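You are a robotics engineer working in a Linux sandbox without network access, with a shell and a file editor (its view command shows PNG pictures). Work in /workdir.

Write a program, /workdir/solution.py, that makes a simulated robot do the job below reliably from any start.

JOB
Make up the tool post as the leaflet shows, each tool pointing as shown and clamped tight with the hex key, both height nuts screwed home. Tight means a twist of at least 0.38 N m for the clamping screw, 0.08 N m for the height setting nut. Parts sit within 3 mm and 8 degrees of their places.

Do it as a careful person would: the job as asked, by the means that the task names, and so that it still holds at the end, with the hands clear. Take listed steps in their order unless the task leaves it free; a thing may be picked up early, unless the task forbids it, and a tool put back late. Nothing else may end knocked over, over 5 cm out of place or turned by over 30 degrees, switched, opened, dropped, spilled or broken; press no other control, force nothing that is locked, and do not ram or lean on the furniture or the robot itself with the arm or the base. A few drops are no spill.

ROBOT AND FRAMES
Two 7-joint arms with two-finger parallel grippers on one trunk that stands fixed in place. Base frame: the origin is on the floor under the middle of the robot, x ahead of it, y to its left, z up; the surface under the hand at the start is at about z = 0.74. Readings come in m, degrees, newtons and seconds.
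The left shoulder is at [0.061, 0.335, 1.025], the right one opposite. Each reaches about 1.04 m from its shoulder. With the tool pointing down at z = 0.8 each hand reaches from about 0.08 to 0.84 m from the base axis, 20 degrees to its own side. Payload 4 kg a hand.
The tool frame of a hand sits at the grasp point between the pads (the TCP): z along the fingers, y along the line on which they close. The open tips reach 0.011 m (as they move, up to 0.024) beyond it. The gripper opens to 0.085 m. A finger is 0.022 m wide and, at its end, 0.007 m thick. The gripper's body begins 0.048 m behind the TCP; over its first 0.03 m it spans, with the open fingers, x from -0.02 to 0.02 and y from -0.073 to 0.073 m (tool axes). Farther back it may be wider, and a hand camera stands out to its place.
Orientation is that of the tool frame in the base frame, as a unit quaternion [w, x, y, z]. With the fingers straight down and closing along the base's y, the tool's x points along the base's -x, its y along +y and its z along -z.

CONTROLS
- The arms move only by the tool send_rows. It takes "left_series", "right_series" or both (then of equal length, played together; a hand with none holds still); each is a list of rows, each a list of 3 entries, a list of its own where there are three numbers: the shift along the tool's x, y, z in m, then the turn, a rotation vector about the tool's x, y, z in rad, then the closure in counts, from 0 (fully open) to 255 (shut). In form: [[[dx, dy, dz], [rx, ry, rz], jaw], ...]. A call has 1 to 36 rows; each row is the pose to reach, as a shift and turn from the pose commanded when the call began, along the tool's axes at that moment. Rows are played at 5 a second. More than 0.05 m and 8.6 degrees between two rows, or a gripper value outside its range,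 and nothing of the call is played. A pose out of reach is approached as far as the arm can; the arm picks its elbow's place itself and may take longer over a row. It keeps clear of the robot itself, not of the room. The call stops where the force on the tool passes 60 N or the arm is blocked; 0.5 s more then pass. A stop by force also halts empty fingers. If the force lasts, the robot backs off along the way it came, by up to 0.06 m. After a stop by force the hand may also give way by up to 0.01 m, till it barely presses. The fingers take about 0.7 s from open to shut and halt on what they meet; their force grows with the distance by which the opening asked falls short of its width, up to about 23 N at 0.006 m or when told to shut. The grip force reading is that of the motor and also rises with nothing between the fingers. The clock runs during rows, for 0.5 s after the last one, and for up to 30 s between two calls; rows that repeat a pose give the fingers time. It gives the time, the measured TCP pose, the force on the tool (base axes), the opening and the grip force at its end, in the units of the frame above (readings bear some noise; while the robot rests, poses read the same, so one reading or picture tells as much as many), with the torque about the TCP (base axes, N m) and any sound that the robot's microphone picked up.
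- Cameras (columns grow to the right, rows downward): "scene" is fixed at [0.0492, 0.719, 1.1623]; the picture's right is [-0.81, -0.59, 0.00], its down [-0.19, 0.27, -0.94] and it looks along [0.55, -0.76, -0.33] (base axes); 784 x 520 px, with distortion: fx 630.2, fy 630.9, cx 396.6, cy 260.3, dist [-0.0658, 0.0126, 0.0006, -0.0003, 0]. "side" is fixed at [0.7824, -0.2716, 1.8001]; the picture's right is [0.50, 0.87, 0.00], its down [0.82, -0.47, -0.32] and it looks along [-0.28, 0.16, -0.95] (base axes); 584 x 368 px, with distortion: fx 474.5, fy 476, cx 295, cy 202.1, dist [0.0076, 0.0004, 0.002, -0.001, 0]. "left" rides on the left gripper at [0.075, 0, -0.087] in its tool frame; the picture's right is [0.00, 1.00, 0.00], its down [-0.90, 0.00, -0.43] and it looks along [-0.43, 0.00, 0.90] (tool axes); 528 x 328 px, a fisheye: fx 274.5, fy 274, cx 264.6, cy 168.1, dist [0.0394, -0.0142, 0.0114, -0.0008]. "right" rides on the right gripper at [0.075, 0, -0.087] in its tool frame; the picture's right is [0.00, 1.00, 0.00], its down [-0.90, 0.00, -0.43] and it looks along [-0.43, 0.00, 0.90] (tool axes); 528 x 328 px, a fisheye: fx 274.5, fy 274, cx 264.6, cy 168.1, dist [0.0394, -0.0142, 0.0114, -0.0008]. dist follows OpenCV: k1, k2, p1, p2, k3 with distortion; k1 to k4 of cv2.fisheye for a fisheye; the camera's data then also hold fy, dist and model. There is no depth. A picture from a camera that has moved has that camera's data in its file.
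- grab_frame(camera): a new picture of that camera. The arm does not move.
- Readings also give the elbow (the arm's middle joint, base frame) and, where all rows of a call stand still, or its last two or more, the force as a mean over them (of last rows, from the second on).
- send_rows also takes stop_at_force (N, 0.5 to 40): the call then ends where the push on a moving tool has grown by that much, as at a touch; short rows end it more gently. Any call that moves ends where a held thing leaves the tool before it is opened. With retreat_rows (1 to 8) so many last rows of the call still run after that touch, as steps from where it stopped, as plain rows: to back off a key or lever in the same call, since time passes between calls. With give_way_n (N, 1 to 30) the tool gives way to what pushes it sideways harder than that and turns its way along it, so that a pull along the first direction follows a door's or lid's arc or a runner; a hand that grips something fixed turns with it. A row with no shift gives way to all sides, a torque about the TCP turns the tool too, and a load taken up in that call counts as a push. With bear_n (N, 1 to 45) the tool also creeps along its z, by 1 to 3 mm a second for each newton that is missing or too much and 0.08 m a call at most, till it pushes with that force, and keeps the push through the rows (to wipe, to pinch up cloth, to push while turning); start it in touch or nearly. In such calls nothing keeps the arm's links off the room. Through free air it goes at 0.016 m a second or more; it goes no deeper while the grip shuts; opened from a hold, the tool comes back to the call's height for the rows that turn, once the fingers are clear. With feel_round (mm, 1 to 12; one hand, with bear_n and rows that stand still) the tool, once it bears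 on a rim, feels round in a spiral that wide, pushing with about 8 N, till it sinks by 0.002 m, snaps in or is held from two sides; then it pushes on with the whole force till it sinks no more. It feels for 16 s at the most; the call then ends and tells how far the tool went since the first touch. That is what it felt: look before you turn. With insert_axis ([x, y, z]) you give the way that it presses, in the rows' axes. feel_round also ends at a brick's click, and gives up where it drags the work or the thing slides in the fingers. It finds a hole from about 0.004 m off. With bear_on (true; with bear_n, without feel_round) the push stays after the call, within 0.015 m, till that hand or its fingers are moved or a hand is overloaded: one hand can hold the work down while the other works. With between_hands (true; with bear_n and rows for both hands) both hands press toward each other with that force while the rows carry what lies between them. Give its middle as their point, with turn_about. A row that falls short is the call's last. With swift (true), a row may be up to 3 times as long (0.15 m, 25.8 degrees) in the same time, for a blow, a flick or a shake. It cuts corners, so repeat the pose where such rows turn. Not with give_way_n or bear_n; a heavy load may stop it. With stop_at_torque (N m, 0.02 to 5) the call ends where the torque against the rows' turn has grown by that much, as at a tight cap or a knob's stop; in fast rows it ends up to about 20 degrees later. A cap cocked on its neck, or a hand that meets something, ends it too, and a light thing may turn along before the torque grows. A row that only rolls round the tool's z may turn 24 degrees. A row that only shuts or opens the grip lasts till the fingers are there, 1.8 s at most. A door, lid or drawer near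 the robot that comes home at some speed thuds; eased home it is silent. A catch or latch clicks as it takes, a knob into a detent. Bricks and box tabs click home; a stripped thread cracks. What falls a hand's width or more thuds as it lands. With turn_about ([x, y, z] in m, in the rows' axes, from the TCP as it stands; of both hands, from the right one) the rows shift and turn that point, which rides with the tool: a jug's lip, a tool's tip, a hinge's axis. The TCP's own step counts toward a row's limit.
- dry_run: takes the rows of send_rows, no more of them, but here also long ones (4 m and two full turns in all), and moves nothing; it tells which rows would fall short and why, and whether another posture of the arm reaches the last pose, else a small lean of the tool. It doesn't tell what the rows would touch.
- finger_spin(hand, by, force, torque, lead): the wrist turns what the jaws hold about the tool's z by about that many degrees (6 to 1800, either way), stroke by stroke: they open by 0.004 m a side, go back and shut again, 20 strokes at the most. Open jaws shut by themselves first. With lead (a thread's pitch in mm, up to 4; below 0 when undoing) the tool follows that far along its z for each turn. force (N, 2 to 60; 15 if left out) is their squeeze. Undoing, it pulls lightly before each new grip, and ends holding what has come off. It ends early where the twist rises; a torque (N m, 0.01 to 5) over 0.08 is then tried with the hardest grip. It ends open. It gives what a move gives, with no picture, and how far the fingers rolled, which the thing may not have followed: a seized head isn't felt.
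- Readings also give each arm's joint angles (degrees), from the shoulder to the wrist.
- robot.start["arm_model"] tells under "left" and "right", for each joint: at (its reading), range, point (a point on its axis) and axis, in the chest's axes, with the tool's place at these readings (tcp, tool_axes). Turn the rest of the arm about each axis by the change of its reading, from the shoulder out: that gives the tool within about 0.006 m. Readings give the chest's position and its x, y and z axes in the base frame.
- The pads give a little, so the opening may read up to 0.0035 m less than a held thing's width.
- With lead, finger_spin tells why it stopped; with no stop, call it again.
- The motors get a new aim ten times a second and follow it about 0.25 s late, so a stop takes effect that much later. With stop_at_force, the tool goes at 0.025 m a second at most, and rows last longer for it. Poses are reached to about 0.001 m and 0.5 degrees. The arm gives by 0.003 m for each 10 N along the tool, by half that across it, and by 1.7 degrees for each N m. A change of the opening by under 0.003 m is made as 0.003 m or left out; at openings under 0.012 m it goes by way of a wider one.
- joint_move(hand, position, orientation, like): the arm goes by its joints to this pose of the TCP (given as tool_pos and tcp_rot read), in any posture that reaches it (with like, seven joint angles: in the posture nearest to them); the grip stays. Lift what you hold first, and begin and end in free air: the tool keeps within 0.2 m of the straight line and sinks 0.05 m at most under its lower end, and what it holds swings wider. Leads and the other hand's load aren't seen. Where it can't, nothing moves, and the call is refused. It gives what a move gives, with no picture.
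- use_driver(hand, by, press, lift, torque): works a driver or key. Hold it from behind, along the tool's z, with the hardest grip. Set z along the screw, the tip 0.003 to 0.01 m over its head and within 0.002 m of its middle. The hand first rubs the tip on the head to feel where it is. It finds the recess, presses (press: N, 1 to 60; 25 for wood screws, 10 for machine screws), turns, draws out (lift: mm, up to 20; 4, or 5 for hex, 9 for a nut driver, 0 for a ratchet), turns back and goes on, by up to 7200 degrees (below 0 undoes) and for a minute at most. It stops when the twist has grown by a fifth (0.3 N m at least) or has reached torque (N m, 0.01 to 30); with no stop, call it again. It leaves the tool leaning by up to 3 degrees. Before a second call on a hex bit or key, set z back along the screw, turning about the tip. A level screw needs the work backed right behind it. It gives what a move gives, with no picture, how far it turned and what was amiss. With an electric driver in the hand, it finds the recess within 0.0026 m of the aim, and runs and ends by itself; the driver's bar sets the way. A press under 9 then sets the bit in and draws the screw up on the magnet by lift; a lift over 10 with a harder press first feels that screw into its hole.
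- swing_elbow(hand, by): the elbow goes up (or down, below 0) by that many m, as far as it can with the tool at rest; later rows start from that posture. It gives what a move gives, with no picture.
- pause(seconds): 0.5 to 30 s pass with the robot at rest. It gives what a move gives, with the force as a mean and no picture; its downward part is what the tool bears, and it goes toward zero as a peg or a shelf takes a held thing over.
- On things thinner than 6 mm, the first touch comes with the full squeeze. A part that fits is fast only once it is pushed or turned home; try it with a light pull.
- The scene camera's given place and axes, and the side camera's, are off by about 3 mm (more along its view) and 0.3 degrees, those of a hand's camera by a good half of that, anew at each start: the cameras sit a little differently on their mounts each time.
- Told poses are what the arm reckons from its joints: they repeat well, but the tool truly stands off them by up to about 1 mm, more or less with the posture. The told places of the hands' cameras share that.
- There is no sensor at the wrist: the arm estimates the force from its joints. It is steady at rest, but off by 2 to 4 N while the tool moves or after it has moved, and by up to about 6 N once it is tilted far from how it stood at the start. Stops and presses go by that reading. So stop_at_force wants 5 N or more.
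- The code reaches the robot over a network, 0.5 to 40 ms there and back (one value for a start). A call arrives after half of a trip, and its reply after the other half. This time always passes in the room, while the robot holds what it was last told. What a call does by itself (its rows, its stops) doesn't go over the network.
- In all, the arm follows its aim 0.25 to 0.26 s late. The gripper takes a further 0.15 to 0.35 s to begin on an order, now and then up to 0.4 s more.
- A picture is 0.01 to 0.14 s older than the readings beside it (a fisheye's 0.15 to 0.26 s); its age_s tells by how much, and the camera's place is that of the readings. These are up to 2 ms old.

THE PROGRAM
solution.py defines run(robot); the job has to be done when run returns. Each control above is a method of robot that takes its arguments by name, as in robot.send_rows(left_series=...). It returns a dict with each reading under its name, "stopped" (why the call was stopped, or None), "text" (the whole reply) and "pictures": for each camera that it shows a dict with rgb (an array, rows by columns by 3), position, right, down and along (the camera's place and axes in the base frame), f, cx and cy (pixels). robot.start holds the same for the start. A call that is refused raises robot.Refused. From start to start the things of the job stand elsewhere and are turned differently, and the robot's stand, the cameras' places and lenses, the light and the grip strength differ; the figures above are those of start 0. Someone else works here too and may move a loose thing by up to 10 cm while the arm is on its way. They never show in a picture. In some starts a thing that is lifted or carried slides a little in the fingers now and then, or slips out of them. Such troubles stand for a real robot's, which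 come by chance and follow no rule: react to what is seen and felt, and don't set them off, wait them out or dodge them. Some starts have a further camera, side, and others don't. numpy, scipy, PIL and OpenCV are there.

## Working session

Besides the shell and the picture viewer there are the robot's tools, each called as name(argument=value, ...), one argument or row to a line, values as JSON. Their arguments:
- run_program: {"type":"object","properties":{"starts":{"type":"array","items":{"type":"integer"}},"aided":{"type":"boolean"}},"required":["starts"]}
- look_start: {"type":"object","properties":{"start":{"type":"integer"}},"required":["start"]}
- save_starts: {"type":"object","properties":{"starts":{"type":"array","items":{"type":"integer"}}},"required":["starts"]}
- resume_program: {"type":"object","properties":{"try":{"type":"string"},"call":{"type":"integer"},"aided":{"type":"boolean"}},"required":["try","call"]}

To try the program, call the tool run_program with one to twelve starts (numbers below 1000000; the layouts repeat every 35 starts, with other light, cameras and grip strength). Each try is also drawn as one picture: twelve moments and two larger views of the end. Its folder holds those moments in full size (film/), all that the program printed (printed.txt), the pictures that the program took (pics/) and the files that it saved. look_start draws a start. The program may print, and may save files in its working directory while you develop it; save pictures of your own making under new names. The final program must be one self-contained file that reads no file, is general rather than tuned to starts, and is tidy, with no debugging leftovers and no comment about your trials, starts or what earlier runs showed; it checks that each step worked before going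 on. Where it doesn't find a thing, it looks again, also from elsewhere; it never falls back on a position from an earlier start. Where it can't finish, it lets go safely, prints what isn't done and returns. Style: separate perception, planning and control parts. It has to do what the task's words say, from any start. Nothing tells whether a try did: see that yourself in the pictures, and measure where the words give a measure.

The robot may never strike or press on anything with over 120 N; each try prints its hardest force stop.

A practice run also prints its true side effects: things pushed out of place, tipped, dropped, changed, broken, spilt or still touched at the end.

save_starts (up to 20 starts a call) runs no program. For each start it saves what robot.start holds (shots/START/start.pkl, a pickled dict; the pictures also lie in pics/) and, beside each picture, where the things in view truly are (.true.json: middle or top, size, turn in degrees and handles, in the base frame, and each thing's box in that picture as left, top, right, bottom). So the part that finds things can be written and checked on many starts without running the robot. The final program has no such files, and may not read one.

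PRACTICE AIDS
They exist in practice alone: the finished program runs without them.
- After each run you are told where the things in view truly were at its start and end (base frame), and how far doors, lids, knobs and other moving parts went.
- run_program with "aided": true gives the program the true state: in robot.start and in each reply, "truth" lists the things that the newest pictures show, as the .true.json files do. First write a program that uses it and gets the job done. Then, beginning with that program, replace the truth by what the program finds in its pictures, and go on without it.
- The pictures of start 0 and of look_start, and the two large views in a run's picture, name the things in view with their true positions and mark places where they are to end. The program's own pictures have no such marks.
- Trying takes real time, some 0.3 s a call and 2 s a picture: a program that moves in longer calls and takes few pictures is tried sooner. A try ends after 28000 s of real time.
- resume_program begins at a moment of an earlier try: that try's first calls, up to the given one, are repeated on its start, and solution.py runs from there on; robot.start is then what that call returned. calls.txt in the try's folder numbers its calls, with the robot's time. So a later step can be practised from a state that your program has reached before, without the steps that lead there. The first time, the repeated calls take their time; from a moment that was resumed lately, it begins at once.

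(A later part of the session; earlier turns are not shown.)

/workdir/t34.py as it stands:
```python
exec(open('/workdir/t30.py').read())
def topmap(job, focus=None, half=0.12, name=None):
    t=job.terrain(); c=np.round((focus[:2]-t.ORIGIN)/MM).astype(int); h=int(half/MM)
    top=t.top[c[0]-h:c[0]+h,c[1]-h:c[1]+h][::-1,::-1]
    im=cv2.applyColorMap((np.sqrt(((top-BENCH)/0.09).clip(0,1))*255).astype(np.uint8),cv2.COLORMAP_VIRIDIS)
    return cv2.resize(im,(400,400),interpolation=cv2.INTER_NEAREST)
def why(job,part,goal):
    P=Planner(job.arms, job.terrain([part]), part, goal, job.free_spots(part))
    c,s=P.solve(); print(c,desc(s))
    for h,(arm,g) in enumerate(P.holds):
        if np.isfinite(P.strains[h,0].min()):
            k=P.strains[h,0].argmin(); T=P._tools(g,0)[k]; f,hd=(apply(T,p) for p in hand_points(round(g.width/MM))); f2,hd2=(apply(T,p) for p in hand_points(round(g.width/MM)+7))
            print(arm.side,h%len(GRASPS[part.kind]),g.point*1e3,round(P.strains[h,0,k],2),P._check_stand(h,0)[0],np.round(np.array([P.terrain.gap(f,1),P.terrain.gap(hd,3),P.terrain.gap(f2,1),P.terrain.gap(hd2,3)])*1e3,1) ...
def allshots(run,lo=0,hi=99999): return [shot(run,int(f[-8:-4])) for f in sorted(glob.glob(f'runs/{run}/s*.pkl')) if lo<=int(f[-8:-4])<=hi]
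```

```bash
cd /workdir && ls && wc -l src/* && cat t40.py && cat build.sh f.sh r.sh pr.sh && ls runs | tail -20
```

```text
__pycache__
build.sh
ctx.py
data.py
dev.py
devhooks.py
e1.py
e2.py
e3.py
e4.py
e5.py
e6.py
e7.py
e8.py
ed.py
ev.sh
exp.py
exp2.py
f.sh
mont.py
mountL0.pkl
mounts.pkl
p1.py
p2.py
p3.py
p4.py
p5.py
p6.py
p7.py
pics
pk.py
pr.sh
r.sh
runs
shapefit.py
shapes_dev.py
shots
solution.py
src
start0
t1.py
t10.py
t11.py
t12.py
t13.py
t2.py
t20.py
t21.py
t22.py
t23.py
t24.py
t3.py
t30.py
t31.py
t32.py
t33.py
t34.py
t35.py
t36.py
t4.py
t40.py
t5.py
t6.py
t7.py
t8.py
t9.py
v
xh.py
   100 src/00_head.py
   143 src/10_solids.py
   102 src/12_shapes.py
   237 src/20_view.py
    23 src/25_coarse.py
   174 src/27_relief.py
   290 src/30_parts.py
    88 src/35_world.py
    72 src/40_reach.py
    96 src/42_terrain.py
    69 src/44_grasps.py
   190 src/46_plan.py
   152 src/60_arm.py
   177 src/70_crew.py
   149 src/72_handling.py
   327 src/80_fitting.py
   135 src/84_key.py
    95 src/86_shove.py
    60 src/90_job.py
    80 src/base0.py
    50 src/cam.py
  2809 total
exec(open('/workdir/t34.py').read())
import resource
def load_survey(k):
    run=[f[5:] for f in glob.glob('runs/04[0-3]_start*') if int(f.split('start')[1])%35==k%35 and os.path.exists(f+'/end.state')][0]
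    job=restore(None,run+'/end'); views=[]
    for n in job.numbers:
        v=shot(run,n); v.arm=job.arms[v.side=='right']; v.T=v.told@v.arm.mount; views.append(v)
    T={}
    for ts in pickle.load(open(f'runs/{run}/truth.pkl','rb')):
        for t in ts or []: T[t['name'],tuple(t['centre'])]=t
    return job,views,list(T.values())
def kind_of(t):
    n=t['name']
    if any(w in n for w in ('board','rest','leaflet','block')): return None
    return HOLDERS if 'holder' in n else next(k for k in KINDS if k.name in n)
def judge(parts,T):
    out=[]; used=set()
    for t in T:
        k=kind_of(t)
        if not k: continue
        def ctr(p):
            c=apply(p.T,p.shape.corners); return p.middle if k.round else (c.min(0)+c.max(0))/2
        ps=[p for p in parts if p.kind is k]; p=min(ps,key=lambda p:np.linalg.norm(ctr(p)-t['centre']),default=None)
        d=(ctr(p)-t['centre'])*1e3 if p else [99]
        if np.linalg.norm(d)>12: out.append('MISS %s %s tilt %d'%(k.name,t['centre'],t['tilt'])); continue
        used.add(id(p)); tilt=angle(p.T[:3,2],Z)
        if np.linalg.norm(d)>3.5 or (k not in(KEYS,PLUNGERS) and abs(tilt-t['tilt'])>8): out.append('off %s %s tilt %d/%d m%.2f'%(k.name,np.round(d,1),tilt,t['tilt'],p.match))
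    out+=['GHOST %s %s m%.2f'%(p.kind.name,np.round(p.middle,3),p.match) for p in parts if id(p) not in used]
    return out
if __name__=='__main__':
  for k in map(int,sys.argv[1:]):
    job,views,T=load_survey(k); w=job.world; t=time.process_time()
    w.find_fixtures(views); w.parts=w.find_parts(w.lacking(),views,*w.bounds())
    print(k,'fix',len(w.fixtures),w.leaflet is not None,'t',round(time.process_time()-t),'MB',resource.getrusage(0).ru_maxrss//1024,judge(w.parts,T),'screws',[round(p.match,2) for p in w.parts if p.kind is SCREWS],flush=True)
    os.makedirs('runs/sv',exist_ok=True); job.robot=None
    for a in job.arms: a.robot=None
    job.robot=job.arms[0].robot=job.arms[1].robot='r'; save(job,'runs/sv/%d'%k,'x')
#!/bin/bash
# usage: build.sh dev [exp files]  -> development solution.py ; build.sh -> final
cd /workdir
if [ -n "$1" ]; then shift; cat src/[0-9]*.py devhooks.py "$@" > solution.py
else cat src/[0-9]*.py | grep -v -E '^\s*note\(|# dev$' > solution.py; fi
python3 -m py_compile solution.py && wc -l solution.py
#!/bin/bash
# usage: f.sh [tries] -> dev build of the whole job
cd /workdir; printf 'Job.attempt.__defaults__ = (%s,)\ndef run(robot):\n    job = Job(robot)\n    job.carry_out()\n    verdict(job)\n' "${1:-4}" > v/res.py; ./build.sh dev v/res.py
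#!/bin/bash
# usage: r.sh run/cNNNN ['last step'] [tries]
cd /workdir; printf 'Job.attempt.__defaults__ = (%s,)\ndef run(robot):\n    resume(robot, "%s", %s)\n' "${3:-2}" "$1" "$([ -n "$2" ] && echo "'$2'" || echo None)" > v/res.py; ./build.sh dev v/res.py
#!/bin/bash
# usage: pr.sh run [from to]  -> condensed printout
awk -v a=${2:-0} -v b=${3:-99999} '{n=($1=="#"||$1=="==")?$2:$1; if(n ~ /^[0-9]+$/) c=n} c>=a && c<=b' runs/$1/log.txt | uniq | sed -e 's/  */ /g' -e 's/np.float64//g' -e 's/array//g' | cut -c1-${W:-200}
037_start0
038_start0
039_start1
039_start10
039_start11
039_start12
039_start2
039_start3
039_start4
039_start5
039_start6
039_start7
039_start8
039_start9
040_start35
040_start36
040_start37
040_start38
040_start45
040_start51
```

```bash
cd /workdir && sed -i "s/return HOLDERS if 'holder' in n else next(k for k in KINDS if k.name in n)/return HOLDERS if 'holder' in n else next((k for k in KINDS if k.name in n),None)/" t40.py && cat src/00_head.py src/25_coarse.py src/27_relief.py src/30_parts.py src/35_world.py
```

```text
"""Make up the quick-change tool post as its leaflet shows.

Sections: geometry, shapes of the things, perception, planning, control, and the job itself.
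Lengths are in metres (the shape tables in millimetres), angles in degrees, poses are 4 x 4 matrices.
"""
import collections
import functools
import itertools
import math

import cv2
import numpy as np
from scipy.sparse import csgraph
from scipy.spatial import ConvexHull, cKDTree
from scipy.spatial.transform import Rotation

# ======================================================================================================
# Geometry
# ======================================================================================================

MM = 0.001
BENCH = 0.74
X, Y, Z = np.eye(3)


def unit(v):
    v = np.asarray(v, float)
    return v / (np.linalg.norm(v, axis=-1, keepdims=True) + 1e-12)


def spin(vector):
    """Rotation matrix of a rotation vector in radians."""
    return cv2.Rodrigues(np.array(vector, float))[0]


def rotvec(matrix):
    return Rotation.from_matrix(matrix).as_rotvec()


def rot(axis, degrees):
    return spin(unit(axis) * math.radians(degrees))


def swing(a, b):
    """Rotation vector of the shortest turn from direction a to direction b."""
    c = np.cross(a, b)
    return unit(c) * math.atan2(np.linalg.norm(c), np.dot(a, b))


def angle(a, b):
    return math.degrees(math.acos(np.clip(unit(a) @ unit(b), -1, 1)))


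def wrap(degrees):
    return (degrees + 180) % 360 - 180


def pose(position=(0, 0, 0), rotation=np.eye(3)):
    T = np.eye(4)
    T[:3, :3], T[:3, 3] = rotation, position
    return T


def inverse(T):
    return pose(-T[:3, :3].T @ T[:3, 3], T[:3, :3].T)


def apply(T, points):
    return np.asarray(points, float) @ T[:3, :3].T + T[:3, 3]


def shifted(T, shift):
    return pose(T[:3, 3] + shift, T[:3, :3])


def turned(T, rotation, about):
    """The pose T after a turn about a fixed point."""
    return pose(about + rotation @ (T[:3, 3] - about), rotation @ T[:3, :3])


def frame(z, y):
    """Rotation with the given z axis and a y axis as near to y as can be."""
    z = unit(z)
    x = unit(np.cross(y, z))
    return np.c_[x, np.cross(z, x), z]


def between(point, low, high):
    """Whether a point lies between two corners, as seen from above."""
    return (low[:2] < point[:2]).all() and (point[:2] < high[:2]).all()


def heading(v):
    return math.degrees(math.atan2(v[1], v[0]))


def level(degrees):
    return rot(Z, degrees) @ X


def grid_points(x_range, y_range, cell, height):
    xs, ys = np.arange(*x_range, cell), np.arange(*y_range, cell)
    return np.stack(np.broadcast_arrays(xs[:, None], ys[None, :], height), -1)


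def spot_block(views, bench):
    """Where the blue foot plate is, to a centimetre or two; None if no view shows it."""
    cell = 0.005
    points = grid_points((0.3, 0.95), (-0.5, 0.5), cell, bench + 0.014)
    votes = np.zeros(points.shape[:2], np.float32)
    for view in views:
        pixels = view.project(points)
        seen = view.contains(pixels)
        colour = view.sample(view.smooth, pixels)
        blueness = np.log((colour[..., 2] + 10) / (colour[..., 0] + 10))
        if seen.any():
            votes += seen * (blueness - np.median(blueness[seen]) > 0.4)
    share = cv2.blur(votes.clip(0, 2), (round(0.17 / cell), round(0.12 / cell)))
    if share.max() < 0.15:
        return None
    return points[share > 0.9 * share.max()].mean(0) - 0.014 * Z




class Relief:
    """What several views from above tell together, on a grid over the bench.

    `edges` holds for each storey the level edges on which the views agree (directions as double angles), `tint` their
    mean tint, and `busy` how much they disagree at the height of the bench and the boards: there something stands.
    """

    CELL, STOREY, SPAN = 1.25 * MM, 3 * MM, 260

    def __init__(self, views, bench, low, high, storeys=29):
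        self.bench, self.origin = bench, np.array([low[0], low[1], bench])
        size = np.ceil((np.array(high[:2]) - low[:2]) / self.CELL).astype(int)
        edges, weights = np.zeros((storeys, *size, 2), np.float32), np.full((storeys, *size), 0.05, np.float32)
        self.tint = np.zeros((storeys, *(size + 1) // 2, 2), np.float32)    # on every other cell
        moments = {floor: np.zeros((*size, 4), np.float32) for floor in (0, round(BOARD_TOP * MM / self.STOREY))}
        for view in (v for v in views if v.eye[2] > bench + 0.13):
            lines, tint, weight, detail = self._from_above(view)
            for storey in range(storeys):
                self._add(edges[storey], lines, view, storey)
                self._add(self.tint[storey], tint, view, storey, 2)
                self._add(weights[storey], weight, view, storey)
            for storey, total in moments.items():
                self._add(total, detail, view, storey)
        edges /= weights[..., None]
        self.tint /= weights[:, ::2, ::2, None]
        del weights
        self.edges = edges.view(np.complex64)[..., 0]
        self.soft = np.empty_like(self.edges)
        for storey, layer in enumerate(edges):
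            self.soft[storey] = cv2.GaussianBlur(layer, (0, 0), 1.0).view(np.complex64)[..., 0]
        spreads = [cv2.blur((second - first ** 2 / (w + 1e-6)) / (w - ww / (w + 1e-6) + 0.05), (9, 9))
                   for w, first, second, ww in (np.moveaxis(m, -1, 0) for m in moments.values())]
        self.busy = np.sqrt(np.minimum(*spreads).clip(0))

    def _add(self, total, sheet, view, storey, stride=1):
        scale = (view.eye[2] - self.bench - storey * self.STOREY) / self.SPAN / self.CELL / stride
        offset = (view.eye - self.origin)[:2] / self.CELL / stride - scale * self.SPAN
        (x0, y0), (x1, y1) = np.clip([offset, offset + 2 * scale * self.SPAN], 0, total.shape[:2]).astype(int)
        if x1 > x0 and y1 > y0:
            matrix = np.array([[scale, 0, offset[1] - y0], [0, scale, offset[0] - x0]])
            total[x0:x1, y0:y1] += cv2.warpAffine(sheet, matrix, (y1 - y0, x1 - x0))

    def _from_above(self, view):
        """The picture as if taken straight down, as weighted edges, weighted tint, the weight, and fine detail."""
        rays = grid_points(*[(-self.SPAN, self.SPAN + 1)] * 2, 1, -self.SPAN) / self.SPAN
        points = view.eye + rays * (view.eye[2] - self.bench)
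        pixels, some = view.project(points), points[5::10, 5::10]
        covered = view.hidden(some.reshape(-1, 3)).reshape(some.shape[:2]).astype(np.uint8)
        free = view.contains(pixels) & (cv2.resize(cv2.dilate(covered, np.ones((3, 3))), pixels.shape[:2]) == 0)
        flat, tint = view.sample(view.smooth, pixels), view.sample(view.tint, pixels)
        fresh = free * view.sample(view.fresh, pixels)
        gx, gy = (cv2.Sobel(flat, cv2.CV_32F, *order, scale=0.25) for order in ((0, 1), (1, 0)))
        double = -((gx + 1j * gy) ** 2).sum(2) / (flat.mean(2) + 20)
        peak = cv2.dilate(abs(double), np.ones((5, 5)))
        double *= fresh * abs(double) / (peak + 1e-6) / (peak + 8 * view.faint ** 2)
        steep = (-unit(rays)[..., 2] ** 3).astype(np.float32)
        weight = free * steep ** 2
        lines = cv2.GaussianBlur(np.dstack([double.real, double.imag]) * weight[..., None], (0, 0), 0.8)
        shades = cv2.GaussianBlur(tint * weight[..., None], (0, 0), 1.3)
        fresh = cv2.erode(fresh, np.ones((3, 3)))
        fine, broad = (cv2.GaussianBlur(tint[..., 0] * fresh, (0, 0), s) / (cv2.GaussianBlur(fresh, (0, 0), s) + 1e-4)
                       for s in (1.0, 4.5))
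        detail, w = fine - broad, fresh * steep
        return lines, shades, weight, np.dstack([w, w * detail, w * detail ** 2, w * w])

    def cells(self, heights, tints, busy, reach=7):
        """Points of the bench above which there is such a tint at one of the heights, and something stands near."""
        fits = np.any([in_range(self.tint[round(h * MM / self.STOREY)], tints) for h in heights], 0)
        index = 2 * np.argwhere(fits & (cv2.dilate(self.busy, np.ones((reach, reach))) > busy)[::2, ::2])
        return self.origin + np.c_[index * self.CELL, np.zeros(len(index))]

    def busy_at(self, cells):
        return self.busy.take(self._steps(cells - self.origin))

    def front_edge(self, before):
        """The x of the bench's front edge: the longest line across the grid before that x."""
        lines = self.edges[0, :round((before - self.origin[0]) / self.CELL)].real.mean(1)
        return self.origin[0] + self.CELL * np.argmin(lines)

    def _steps(self, points):
        _, nx, ny = self.edges.shape
        return np.round(points / [self.CELL, self.CELL, self.STOREY]).astype(int) @ [ny, 1, nx * ny]

    def scan(self, sketch, T, cells):
        """The score of a sketch, at the pose T moved to each of the cells."""
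        points, directions = sketch.at(T)
        index = self._steps(cells - self.origin)[:, None] + self._steps(points)
        return (self.soft.take(index, mode='clip') @ directions).real

    def climb(self, sketch, T, shift_mm, turn_degrees):
        """The best pose near T, by an ever narrower random search, and its score."""
        random = np.random.default_rng(0)
        for width in np.geomspace(1, 0.15, 6):
            draws = random.normal(size=(160, 6)) * width * np.r_[np.array(shift_mm) * MM, np.radians(turn_degrees)]
            draws[0] = 0
            middle = apply(T, sketch.middle)
            poses = np.tile(T, (len(draws), 1, 1))
            poses[:, :3, :3] = Rotation.from_rotvec(draws[:, 3:]).as_matrix() @ T[:3, :3]
            poses[:, :3, 3] = middle + draws[:, :3] - poses[:, :3, :3] @ sketch.middle
            points, directions = sketch.at(poses)
            points[..., 2] = points[..., 2].clip(self.bench)
            field = self.soft if width > 0.4 else self.edges
            scores = (field.take(self._steps(points - self.origin), mode='clip') * directions).sum(1).real
            T = poses[scores.argmax()]
        return T, scores.max()


def in_range(tint, tints):
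    (darkest, brightest), (coldest, warmest) = tints
    return (darkest < tint[..., 0]) & (tint[..., 0] < brightest) & (coldest < tint[..., 1]) & (tint[..., 1] < warmest)


class Sketch:
    """The level edges of a shape as they are seen from above, in one of the ways it can lie."""

    def __init__(self, shape, rotation, most=90, below=np.inf):
        eyes = [(Z + lean * level(a)) @ rotation + shape.middle for a, lean in ((0, 0), *((a, 0.3) for a in (45, 135, 225, 315)))]
        walls = []
        for solid in (s for s in shape.solids if isinstance(s, Round)):
            outline = solid.outline(eyes[0], shape.step)
            inward = (solid.middle - outline) * [1, 1, 0]
            walls += [outline, outline + 0.6 * inward + 0.92 * solid.radius * unit(rotation[2] * [1, 1, 0])]    # the gleam
        points = np.vstack([shape.edge_points, *walls])
        tangents = np.vstack([shape.edge_tangents, np.tile(Z, (len(points) - len(shape.edge_points), 1))])
        weights = np.mean([~shape.hides(points, eye) for eye in eyes], 0) * (1 - (tangents @ rotation[2]) ** 2)
        keep = np.flatnonzero((weights > 0.25) & (points @ rotation[2] < below))
        keep = keep[np.linspace(0, len(keep) - 1, min(most, len(keep))).astype(int)]
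        self.points, self.tangents, self.weights = points[keep], tangents[keep], weights[keep] / weights[keep].sum()
        self.middle = shape.middle

    def at(self, T):
        back = np.swapaxes(T[..., :3, :3], -1, -2)
        tangents = self.tangents @ back
        doubles = np.exp(-2j * np.arctan2(tangents[..., 1], tangents[..., 0])) * self.weights
        return self.points @ back + T[..., None, :3, 3], doubles.astype(np.complex64)


def resting(shape, rotation, floor):
    """The pose of a shape so turned, with its middle over the origin and its lowest corner at the floor."""
    return pose(np.r_[-(rotation @ shape.middle)[:2], floor - (shape.corners @ rotation[2]).min()], rotation)


class Stance:
    """A way to lie, up to the yaw: flat on one of some floors, or leaning at about such a slant."""

    def __init__(self, pitch=0, roll=0, period=360, floors=(0, BOARD_TOP), leaning=False):
        self.rotation, self.period = rot(Y, pitch) @ rot(X, roll), period
        self.floors, self.leaning = np.array(floors) * MM, leaning
        self.shift_mm, self.turn_degrees = ((2, 2, 2), (6, 6, 4)) if leaning else ((2, 2, 0.4), (0.5, 0.5, 4))


@functools.cache
def sketch_of(shape, stance):
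    return Sketch(shape, stance.rotation, below=0.08 if shape is LEAFLET else np.inf)


def search(relief, shape, stance, cells, most, yaws=range(360), possible=lambda T: True):
    """The likeliest poses of a shape in a stance above the cells, with their scores."""
    sketch = sketch_of(shape, stance)
    size = np.linalg.norm((sketch.points - shape.middle) @ stance.rotation[:2].T, axis=1).max()
    yaws = yaws[:stance.period:max(1, round(math.degrees(3.5 * MM / size)))]
    found = []
    for floor in stance.floors:
        poses = [resting(shape, rot(Z, yaw) @ stance.rotation, floor) for yaw in yaws]
        scores = np.array([relief.scan(sketch, T, cells) for T in poses])
        for _ in range(most):
            i, k = np.unravel_index(scores.argmax(), scores.shape)
            if scores[i, k] > 0.015:
                T, score = relief.climb(sketch, shifted(poses[i], cells[k]), stance.shift_mm, stance.turn_degrees)
                found += [(T, score)] * bool(possible(T))
            scores[np.ix_(abs(wrap(np.array(yaws) - yaws[i])) < 40, np.linalg.norm(cells - cells[k], axis=1) < 0.006)] = 0
    return sorted(found, key=lambda item: -item[1])[:most]


# Tints: a range of brightness and a range of warmth.
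DARK, COPPER, SILVER = ((-3, -0.15), (-0.4, 0.3)), ((-1, 0.5), (0.55, 2)), ((-0.6, 1.5), (-0.1, 0.35))
WOOD, GOLD = ((-0.3, 2), (0.3, 2)), ((-0.3, 2), (0.55, 3))
BUSY = 0.055


class Kind:
    """A sort of loose part: how many there are, how they look and lie, and the turns that leave them the same."""

    def __init__(self, shape, count, tints, heights, lies, twins=(np.eye(3),), round_=False):
        self.shape, self.name, self.count, self.tints, self.stances = shape, shape.name, count, tints, lies
        self.heights = heights
        self.twins = [turned(np.eye(4), rotation, shape.middle) for rotation in twins]
        self.round = round_
        self.seen = 0.32 if tints is SILVER else 0.42    # close pictures show at least this share of its edges

    def tinted(self, tints):
        """Whether these tints, one for each view, may be those of such a part."""
        (darkest, brightest), (coldest, warmest) = self.tints
        return len(tints) > 0 and in_range(np.median(tints, 0), ((darkest - 0.4, brightest + 0.1), (coldest - 0.1, warmest + 0.1)))


def leaning(*slants, floors=(0, BOARD_TOP)):
    return [Stance(pitch, roll, floors=floors, leaning=True) for pitch, roll in slants]


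PLUNGERS = Kind(PLUNGER, 2, COPPER, (15, 24), [Stance(period=180), Stance(90, period=90), *leaning((30, 0), (0, 30))],
< truncated lines 327-381 >
...ddle)
    socketed = any(np.linalg.norm((T - socket)[:2, 3]) < 0.004 for body in others for _, socket in sockets_of(body))
    drops = bench + MM * np.array([SOCKET_FLOOR] if socketed else [0, BOARD_TOP, 16]) - apply(T, part.shape.corners)[:, 2].min()
    drop = drops[np.argmin(abs(drops))]
    return shifted(T, drop * Z) if angle(nearest, up) < 7 and abs(drop) < 0.003 else None


def refine(part, views, others, bench):
    """Fit a part to close views, lying flat unless it looks clearly better otherwise."""
    free = Part(part.kind, part.T)
    refit(free, views, 2, 4, others, (6, 4, 2.5, 1.5))
    flats = [Part(part.kind, T) for T in (flat_pose(part, others, bench), flat_pose(free, others, bench)) if T is not None]
    for flat in flats:
        refit(flat, views, (2, 2, 0.1), (0.1, 0.1, 4), others, (5, 3, 1.5))
    doubt = 0.08 if borne(free, others, bench, 0.0015) else 0.4
    best = max([free, *flats], key=lambda p: p.match - doubt * (p is free))
    part.T, part.match = best.T, best.match


def gauge_grip(part, tool, grasp, grip, views, others, shift_mm=(0.4, 0.7, 0.25), swing_degrees=0.5):
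    """Fit a held part to pictures, from a guess of its pose in the tool frame.

    The shifts are level between the pads, across them, and down. The part's size in a picture may not set its distance.
    """
    fit = Part(part.kind, tool @ grip)
    moves = Freedom(pose(apply(fit.T, grasp.point), frame(downhill(tool), tool[:3, 1])), shift_mm, (0.5, swing_degrees, 0.7))
    links = [Link(fit, view, [moves], [Freedom(pose(view.eye, frame(fit.middle - view.eye, tool[:3, 1])), (0, 0, 3), 0)],
                  others) for view in views]
    adjust(links, (5, 3, 2, 1.5))
    fit.match = agreement(fit, views, others)[0]
    for link in links:
        link.view.T = link.view_start
    return fit


def downhill(tool):
    """The steepest way down in the plane of the pads."""
    return unit(tool[2, 1] * tool[:3, 1] - Z)


def gauge_slide(part, tool, grasp, grip, views, others):
    """The likeliest fit of a held part that has slid down between the pads, or swung about them."""
    fits = []
    for drop, turn in itertools.product((0, 3, 6, 9), (0, -6, 6, -13, 13, -22, 22)):
        slid = shifted(turned(grip, rot(Y, turn), apply(grip, grasp.point)), drop * MM * downhill(tool) @ tool[:3, :3])
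        fits.append(gauge_grip(part, tool, grasp, slid, views, others, (0.5, 0.7, 1.2), 2))
        fits[-1].match -= 0.004 * abs(turn)
    return max(fits, key=lambda fit: fit.match)


def agreement(body, views, others=()):
    """The share of a body's edges that the pictures show, and their length in millimetres beyond chance."""
    traces = [Trace(body, view, 2, others) for view in views]
    fresh = [view.fresh[tuple(np.round(t.pixels).astype(int).T[::-1])] for view, t in zip(views, traces)]
    total = sum(t.length @ f for t, f in zip(traces, fresh))
    if total < 20:
        return 0.0, 0.0
    share = sum(t.match() * f @ t.length for t, f in zip(traces, fresh)) / total
    return share, (share - 0.3) * np.mean([f.sum() for f in fresh]) * body.shape.step / MM


def tint_of(body, views, others=()):
    """The tint of a body's surface in each view that shows it."""
    tints = []
    for view in views:
        points = apply(body.T, body.shape.skin)
        points = points[view.contains(view.project(points))]
        points = points[~view.hidden(points, [body, *others])]
        if len(points) > 3:
            tints.append(np.median(view.sample(view.tint, view.project(points)[None])[0], 0))
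    return np.array(tints).reshape(-1, 2)


def overlap(a, b):
    """How deep two bodies reach into each other; below zero, the gap between them."""
    if np.linalg.norm(a.middle - b.middle) > a.shape.radius + b.shape.radius + 0.005:
        return -0.005
    points = apply(inverse(b.T) @ a.T, a.shape.bulk)
    depth = -b.shape.depth(points)
    for hole in b.shape.holes:
        depth = np.minimum(depth, hole.depth(points))
    return depth.max()


def borne(body, others, bench, play):
    """Whether a body rests on something and reaches into nothing, give or take the play."""
    deepest = max(bench - apply(body.T, body.shape.corners)[:, 2].min(), *[overlap(body, other) for other in others])
    return abs(deepest) < play


def find_fixture(relief, views, shape, cells, yaws, others=()):
    """A thing that stands flat on the bench at one of the cells; None if there is none."""
    bodies = []
    for T, _ in search(relief, shape, Stance(floors=[0]), cells, 3, yaws):
        bodies.append(Body(shape, pose(np.r_[T[:2, 3], relief.bench], rot(Z, heading(T[:3, 0])))))
        refit(bodies[-1], best_views(views, bodies[-1], 5, others), (3, 3, 0.3), (0, 0, 2), others)
    best = max(bodies, key=lambda body: body.match, default=None)
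    return best if best and best.match > 0.35 else None


def insert_shows(tool, views, others):
    """Above zero if the views show a bright insert where this pose of a tool has it, below zero if dark steel."""
    vote = 0.0
    for view in views:
        points = apply(tool.T, np.vstack([INSERT, INSERT - 0.009 * X - MM * Z]))
        facing = unit(view.eye - points[0]) @ tool.T[:3, 2]
        if facing > 0.3 and view.contains(view.project(points)).all() and not view.hidden(points, others).any():
            insert, shank = np.median(view.sample(view.tint, view.project(points).reshape(2, -1, 2)), axis=1)
            vote += facing * (1 if (insert - shank).sum() > 0.6 else -1)
    return vote


def settle_tool(tool, views, others):
    """Tell which end of a tool is the point and which face bears the gold insert."""
    variants = []
    for (flip, about), roll in itertools.product(((0, 0), (180, 0), (180, -5)), (0, 90, 180, 270)):
        variant = Part(TOOLS, tool.T @ turned(np.eye(4), rot(Z, flip) @ rot(X, roll), TOOL.middle + about * MM * X))
        refit(variant, views, 1.5, 2, others, (3, 1.5))
        variants.append((variant.match + 0.08 * np.clip(insert_shows(variant, views, others), -2, 2), variant))
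    tool.T = max(variants, key=lambda item: item[0])[1].T


def explain(kinds, relief, views, cells, others):
    """The part that best explains what is seen above a patch of cells, or None."""
    best = None
    for slanted in (False, True):
        for kind in kinds:
            for stance in (s for s in kind.stances if s.leaning == slanted):
                for T, _ in search(relief, kind.shape, stance, cells, 1 if stance.period < 100 else 2,
                                   possible=lambda T: borne(Body(kind.shape, T), others, relief.bench, 0.0035)):
                    part = Part(kind, T)
                    shown = best_views(views, part, 5, others)
                    refit(part, shown, stance.shift_mm, stance.turn_degrees, others)
                    part.worth = part.evidence * part.match * (0.8 if slanted else 1)
                    if (part.match > 0.42 and (best is None or part.worth > best.worth)
                            and borne(part, others, relief.bench, 0.003) and kind.tinted(tint_of(part, shown, others))):
                        best = part
        if best and best.match > (0.55 if best.kind.tints is SILVER else 0.7):
            break
    if best and best.kind is TOOLS:
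        settle_tool(best, best_views(views, best, 6, others), others)
    return best


def sockets_of(body):
    """The sockets of a board: the kind of part that each takes, and the pose of that part in it."""
    return [(SPINDLES if bore > 10 else SCREWS, body.T @ pose(np.array([SOCKET_X, side * y, SOCKET_FLOOR]) * MM))
            for side, shape in BOARDS.items() if body.shape is shape for y, _, _, bore in SOCKETS]


def in_sockets(board, views, others):
    """The parts that stand in the sockets of a board."""
    for kind, T in sockets_of(board):
        parts = [Part(kind, T @ pose(rotation=rot(Z, yaw))) for yaw in ((0,) if kind.round else (0, 15, 30, 45))]
        shown = [] if any(overlap(parts[0], o) > 0.002 for o in others) else best_views(views, parts[0], 5, others)
        for part in parts:
            refit(part, shown, (0.7, 0.7, 0.3), (0.5, 0.5, 8), others)
        part = max(parts, key=lambda p: p.match)
        if part.match > 0.45 and kind.tinted(tint_of(part, shown, others)):
            yield part


def find_parts(wanted, views, known, bench, low, high, areas):
    """Find so many parts of each kind; the large ones first."""
    for view in views:
        view.discount([])
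    found = [part for board in known for part in in_sockets(board, views, known)
             if wanted.get(part.kind) and between(part.middle, low, high)]
    for group, radius in (((HOLDERS, TOOLS, KEYS), 0.06), ((PLUNGERS,), 0.016), ((NUTS, SPINDLES, SCREWS), 0.02)):
        counts = {kind: wanted.get(kind, 0) - sum(p.kind is kind for p in found) for kind in group}
        counts = {kind: count for kind, count in counts.items() if count > 0}
        if counts:
            for view in views:
                view.discount([*known, *found], areas)
            found += find_group(counts, radius, Relief(views, bench, low, high, 20), views, [*known, *found])
    for view in views:
        view.discount([])
    return found


def find_group(counts, radius, relief, views, known):
    """Find parts of kinds that look alike, in patches of that radius, from the busiest on."""
    kinds, parts = list(counts), []
    cells = relief.cells(sorted({h for kind in kinds for h in kind.heights}), kinds[0].tints, BUSY, round(radius / 0.003))
    cells = cells[outside(cells, [body for body in known if body.shape not in SLABS])]
    for _ in range(2 * sum(counts.values()) + 8):
        if not len(cells) or all(sum(p.kind is k and p.match > 0.5 for p in parts) >= counts[k] for k in kinds):
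            break
        weights = relief.busy_at(cells)
        crowd = cKDTree(cells).query_ball_point(cells, radius / 3)
        distance = np.linalg.norm(cells - cells[np.argmax([weights[near].sum() for near in crowd])], axis=1)
        part = explain(kinds, relief, views, cells[distance < radius], [*known, *parts])
        keep = distance > radius / 2
        if part:
            parts.append(part)
            keep = (distance > radius / 10) & outside(cells, [part], radius / 3)
        cells = cells[keep]
    parts.sort(key=lambda part: -part.worth)
    return [part for kind in kinds for part in [p for p in parts if p.kind is kind][:counts[kind]]]


def outside(cells, bodies, margin=0.004):
    """Which cells of the bench lie clear of the bodies, as seen from above."""
    clear = np.ones(len(cells), bool)
    for body in bodies:
        clear &= cKDTree(apply(body.T, body.shape.skin)[:, :2]).query(cells[:, :2])[0] > margin
    return clear


class World:
    """What is known of the bench and the things on it."""

    def __init__(self, bench):
        self.bench, self.front = bench, None
        self.block, self.leaflet, self.fixtures, self.parts = None, None, [], []
        self.home = None    # where the block stood at first

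    def lacking(self):
        return {kind: kind.count - sum(part.kind is kind for part in self.parts) for kind in KINDS}

    def bounds(self):
        """The corners of the part of the bench that belongs to the job."""
        return self.home[:3, 3] - [0.3, 0.55, 0], self.home[:3, 3] + [0.26, 0.55, 0]

    def move_block(self, T):
        for part in self.parts:
            if part.seat:
                part.T = T @ inverse(self.block.T) @ part.T
        self.block.T = T

    def track_block(self, view):
        """Follow small moves of the block; tells whether the picture shows it."""
        block = Body(BLOCK, self.block.T)
        refit(block, [view], (2, 2, 0.01), (0.01, 0.01, 1), self.parts, (6, 4, 2.5, 1.5), slack=0.2)
        self.block.match = block.match
        if block.match > 0.45:
            self.move_block(block.T)
        return block.match > 0.45

    @property
    def rest(self):
        return next((body for body in self.fixtures if body.shape is REST), None)

    def bodies(self, but=()):
        return [b for b in (self.block, *self.fixtures, *self.parts) if b and b not in but]

    def obstacles(self, but=()):
        return self.bodies(but) + ([self.leaflet, Body(LEAFLET_STAND, self.leaflet.T)] if self.leaflet else [])

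    def blind_areas(self):
        """The leaflet and the floor before the bench, where no part is to be looked for."""
        areas = [np.array([(self.front + 0.003 - x, y, self.bench) for x, y in ((0, -1), (0, 1), (0.4, 1), (0.4, -1))])]
        if self.leaflet:
            areas.append(apply(self.leaflet.T, [up * LEAFLET_UP + y * Y for up, y in (
                (-0.002, -0.218), (-0.002, 0.218), (0.3, 0.218), (0.3, -0.218))]))
        return areas

    def around(self, offset, half):
        """Cells of the bench about a spot given from the block."""
        cells = self.block.T[:3, 3] + offset + grid_points((-half, half), (-half, half), 0.003, 0).reshape(-1, 3)
        cells[:, 2] = self.bench
        return cells

    def find_block(self, views, near):
        relief = Relief(views, self.bench, near - 0.16, near + 0.16)
        cells = near + grid_points((-0.04, 0.04), (-0.04, 0.04), 0.002, 0).reshape(-1, 3)
        block = find_fixture(relief, views, BLOCK, cells, range(-30, 31))
        if block:
            self.move_block(shifted(block.T, (self.block.T - block.T)[2, 3] * Z))
        return block is not None

    def find_fixtures(self, views):
        middle = self.block.T[:3, 3]
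        relief = Relief(views, self.bench, middle - [0.33, 0.45, 0], middle + [0.2, 0.45, 0], 15)
        self.front = relief.front_edge(middle[0] - 0.2)
        boards = [find_fixture(relief, views, BOARDS[side], self.around([-0.05, side * 0.245, 0], 0.07), range(-25, 26),
                               [self.block]) for side in BOTH]
        self.fixtures = [board for board in boards if board]
        cells = relief.cells([BOARD_TOP], WOOD, -1)
        cells = cells[(cells[:, 0] > self.front) & outside(cells, self.bodies(), 0.02)]
        rest = find_fixture(relief, views, REST, cells, range(180), self.bodies()) if len(cells) else None
        self.fixtures += [rest] if rest else []
        relief = Relief(views, self.bench, middle - [0, 0.33, 0], middle + [0.35, 0.33, 0])
        self.leaflet = find_fixture(relief, views, LEAFLET, self.around([0.17, 0, 0], 0.1), range(-25, 26), self.bodies())

    def find_parts(self, wanted, views, low, high, but=()):
        return find_parts(wanted, views, self.bodies(but), self.bench, np.maximum(low[:2], [self.front, -1]), high,
                          self.blind_areas())


def calibrate(block, views):
    """Fit the block and the camera's seat on the hand to views of the block from several sides."""
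    block_moves, seat = Freedom(block.T, (5, 5, 0.7), (0.1, 0.1, 3)), Freedom(None, (1.5, 1.5, 2.5), 0.3)
    adjust([Link(block, view, [block_moves], [seat, Freedom(None, 0.3, 0.03)]) for view in views], (7, 5, 3, 2, 1.5))
    return seat.local
```

```bash
cd /workdir && timeout 550 python3 t40.py 0 1 2 3 10 16
```

```text
0 fix 3 True t 80 MB 428 ['MISS screw [0.595, -0.309, 0.754] tilt 80', 'off key [-3.6 -0.5  0.1] tilt 89/0 m0.78'] screws [np.float64(0.7), np.float64(0.71), np.float64(0.47)]
1 fix 3 True t 50 MB 469 ['off key [-11.3   0.1   0.8] tilt 90/0 m0.83'] screws [np.float64(0.6), np.float64(0.59), np.float64(0.57), np.float64(0.56)]
2 fix 3 True t 87 MB 469 ['off tool [ 1.7 -3.3  0.4] tilt 1/0 m0.81', 'MISS screw [0.634, 0.299, 0.754] tilt 81'] screws [np.float64(0.65), np.float64(0.6), np.float64(0.48)]
3 fix 3 True t 84 MB 475 ['MISS screw [0.6, -0.124, 0.754] tilt 81'] screws [np.float64(0.68), np.float64(0.6), np.float64(0.49)]
10 fix 3 True t 51 MB 475 ['off key [ 0.  -4.7  0.4] tilt 89/0 m0.73'] screws [np.float64(0.69), np.float64(0.67), np.float64(0.65), np.float64(0.68)]
16 fix 3 True t 55 MB 475 ['off holder [-1.  -2.9 -3.3] tilt 18/19 m0.71'] screws [np.float64(0.65), np.float64(0.67), np.float64(0.57), np.float64(0.57)]
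```

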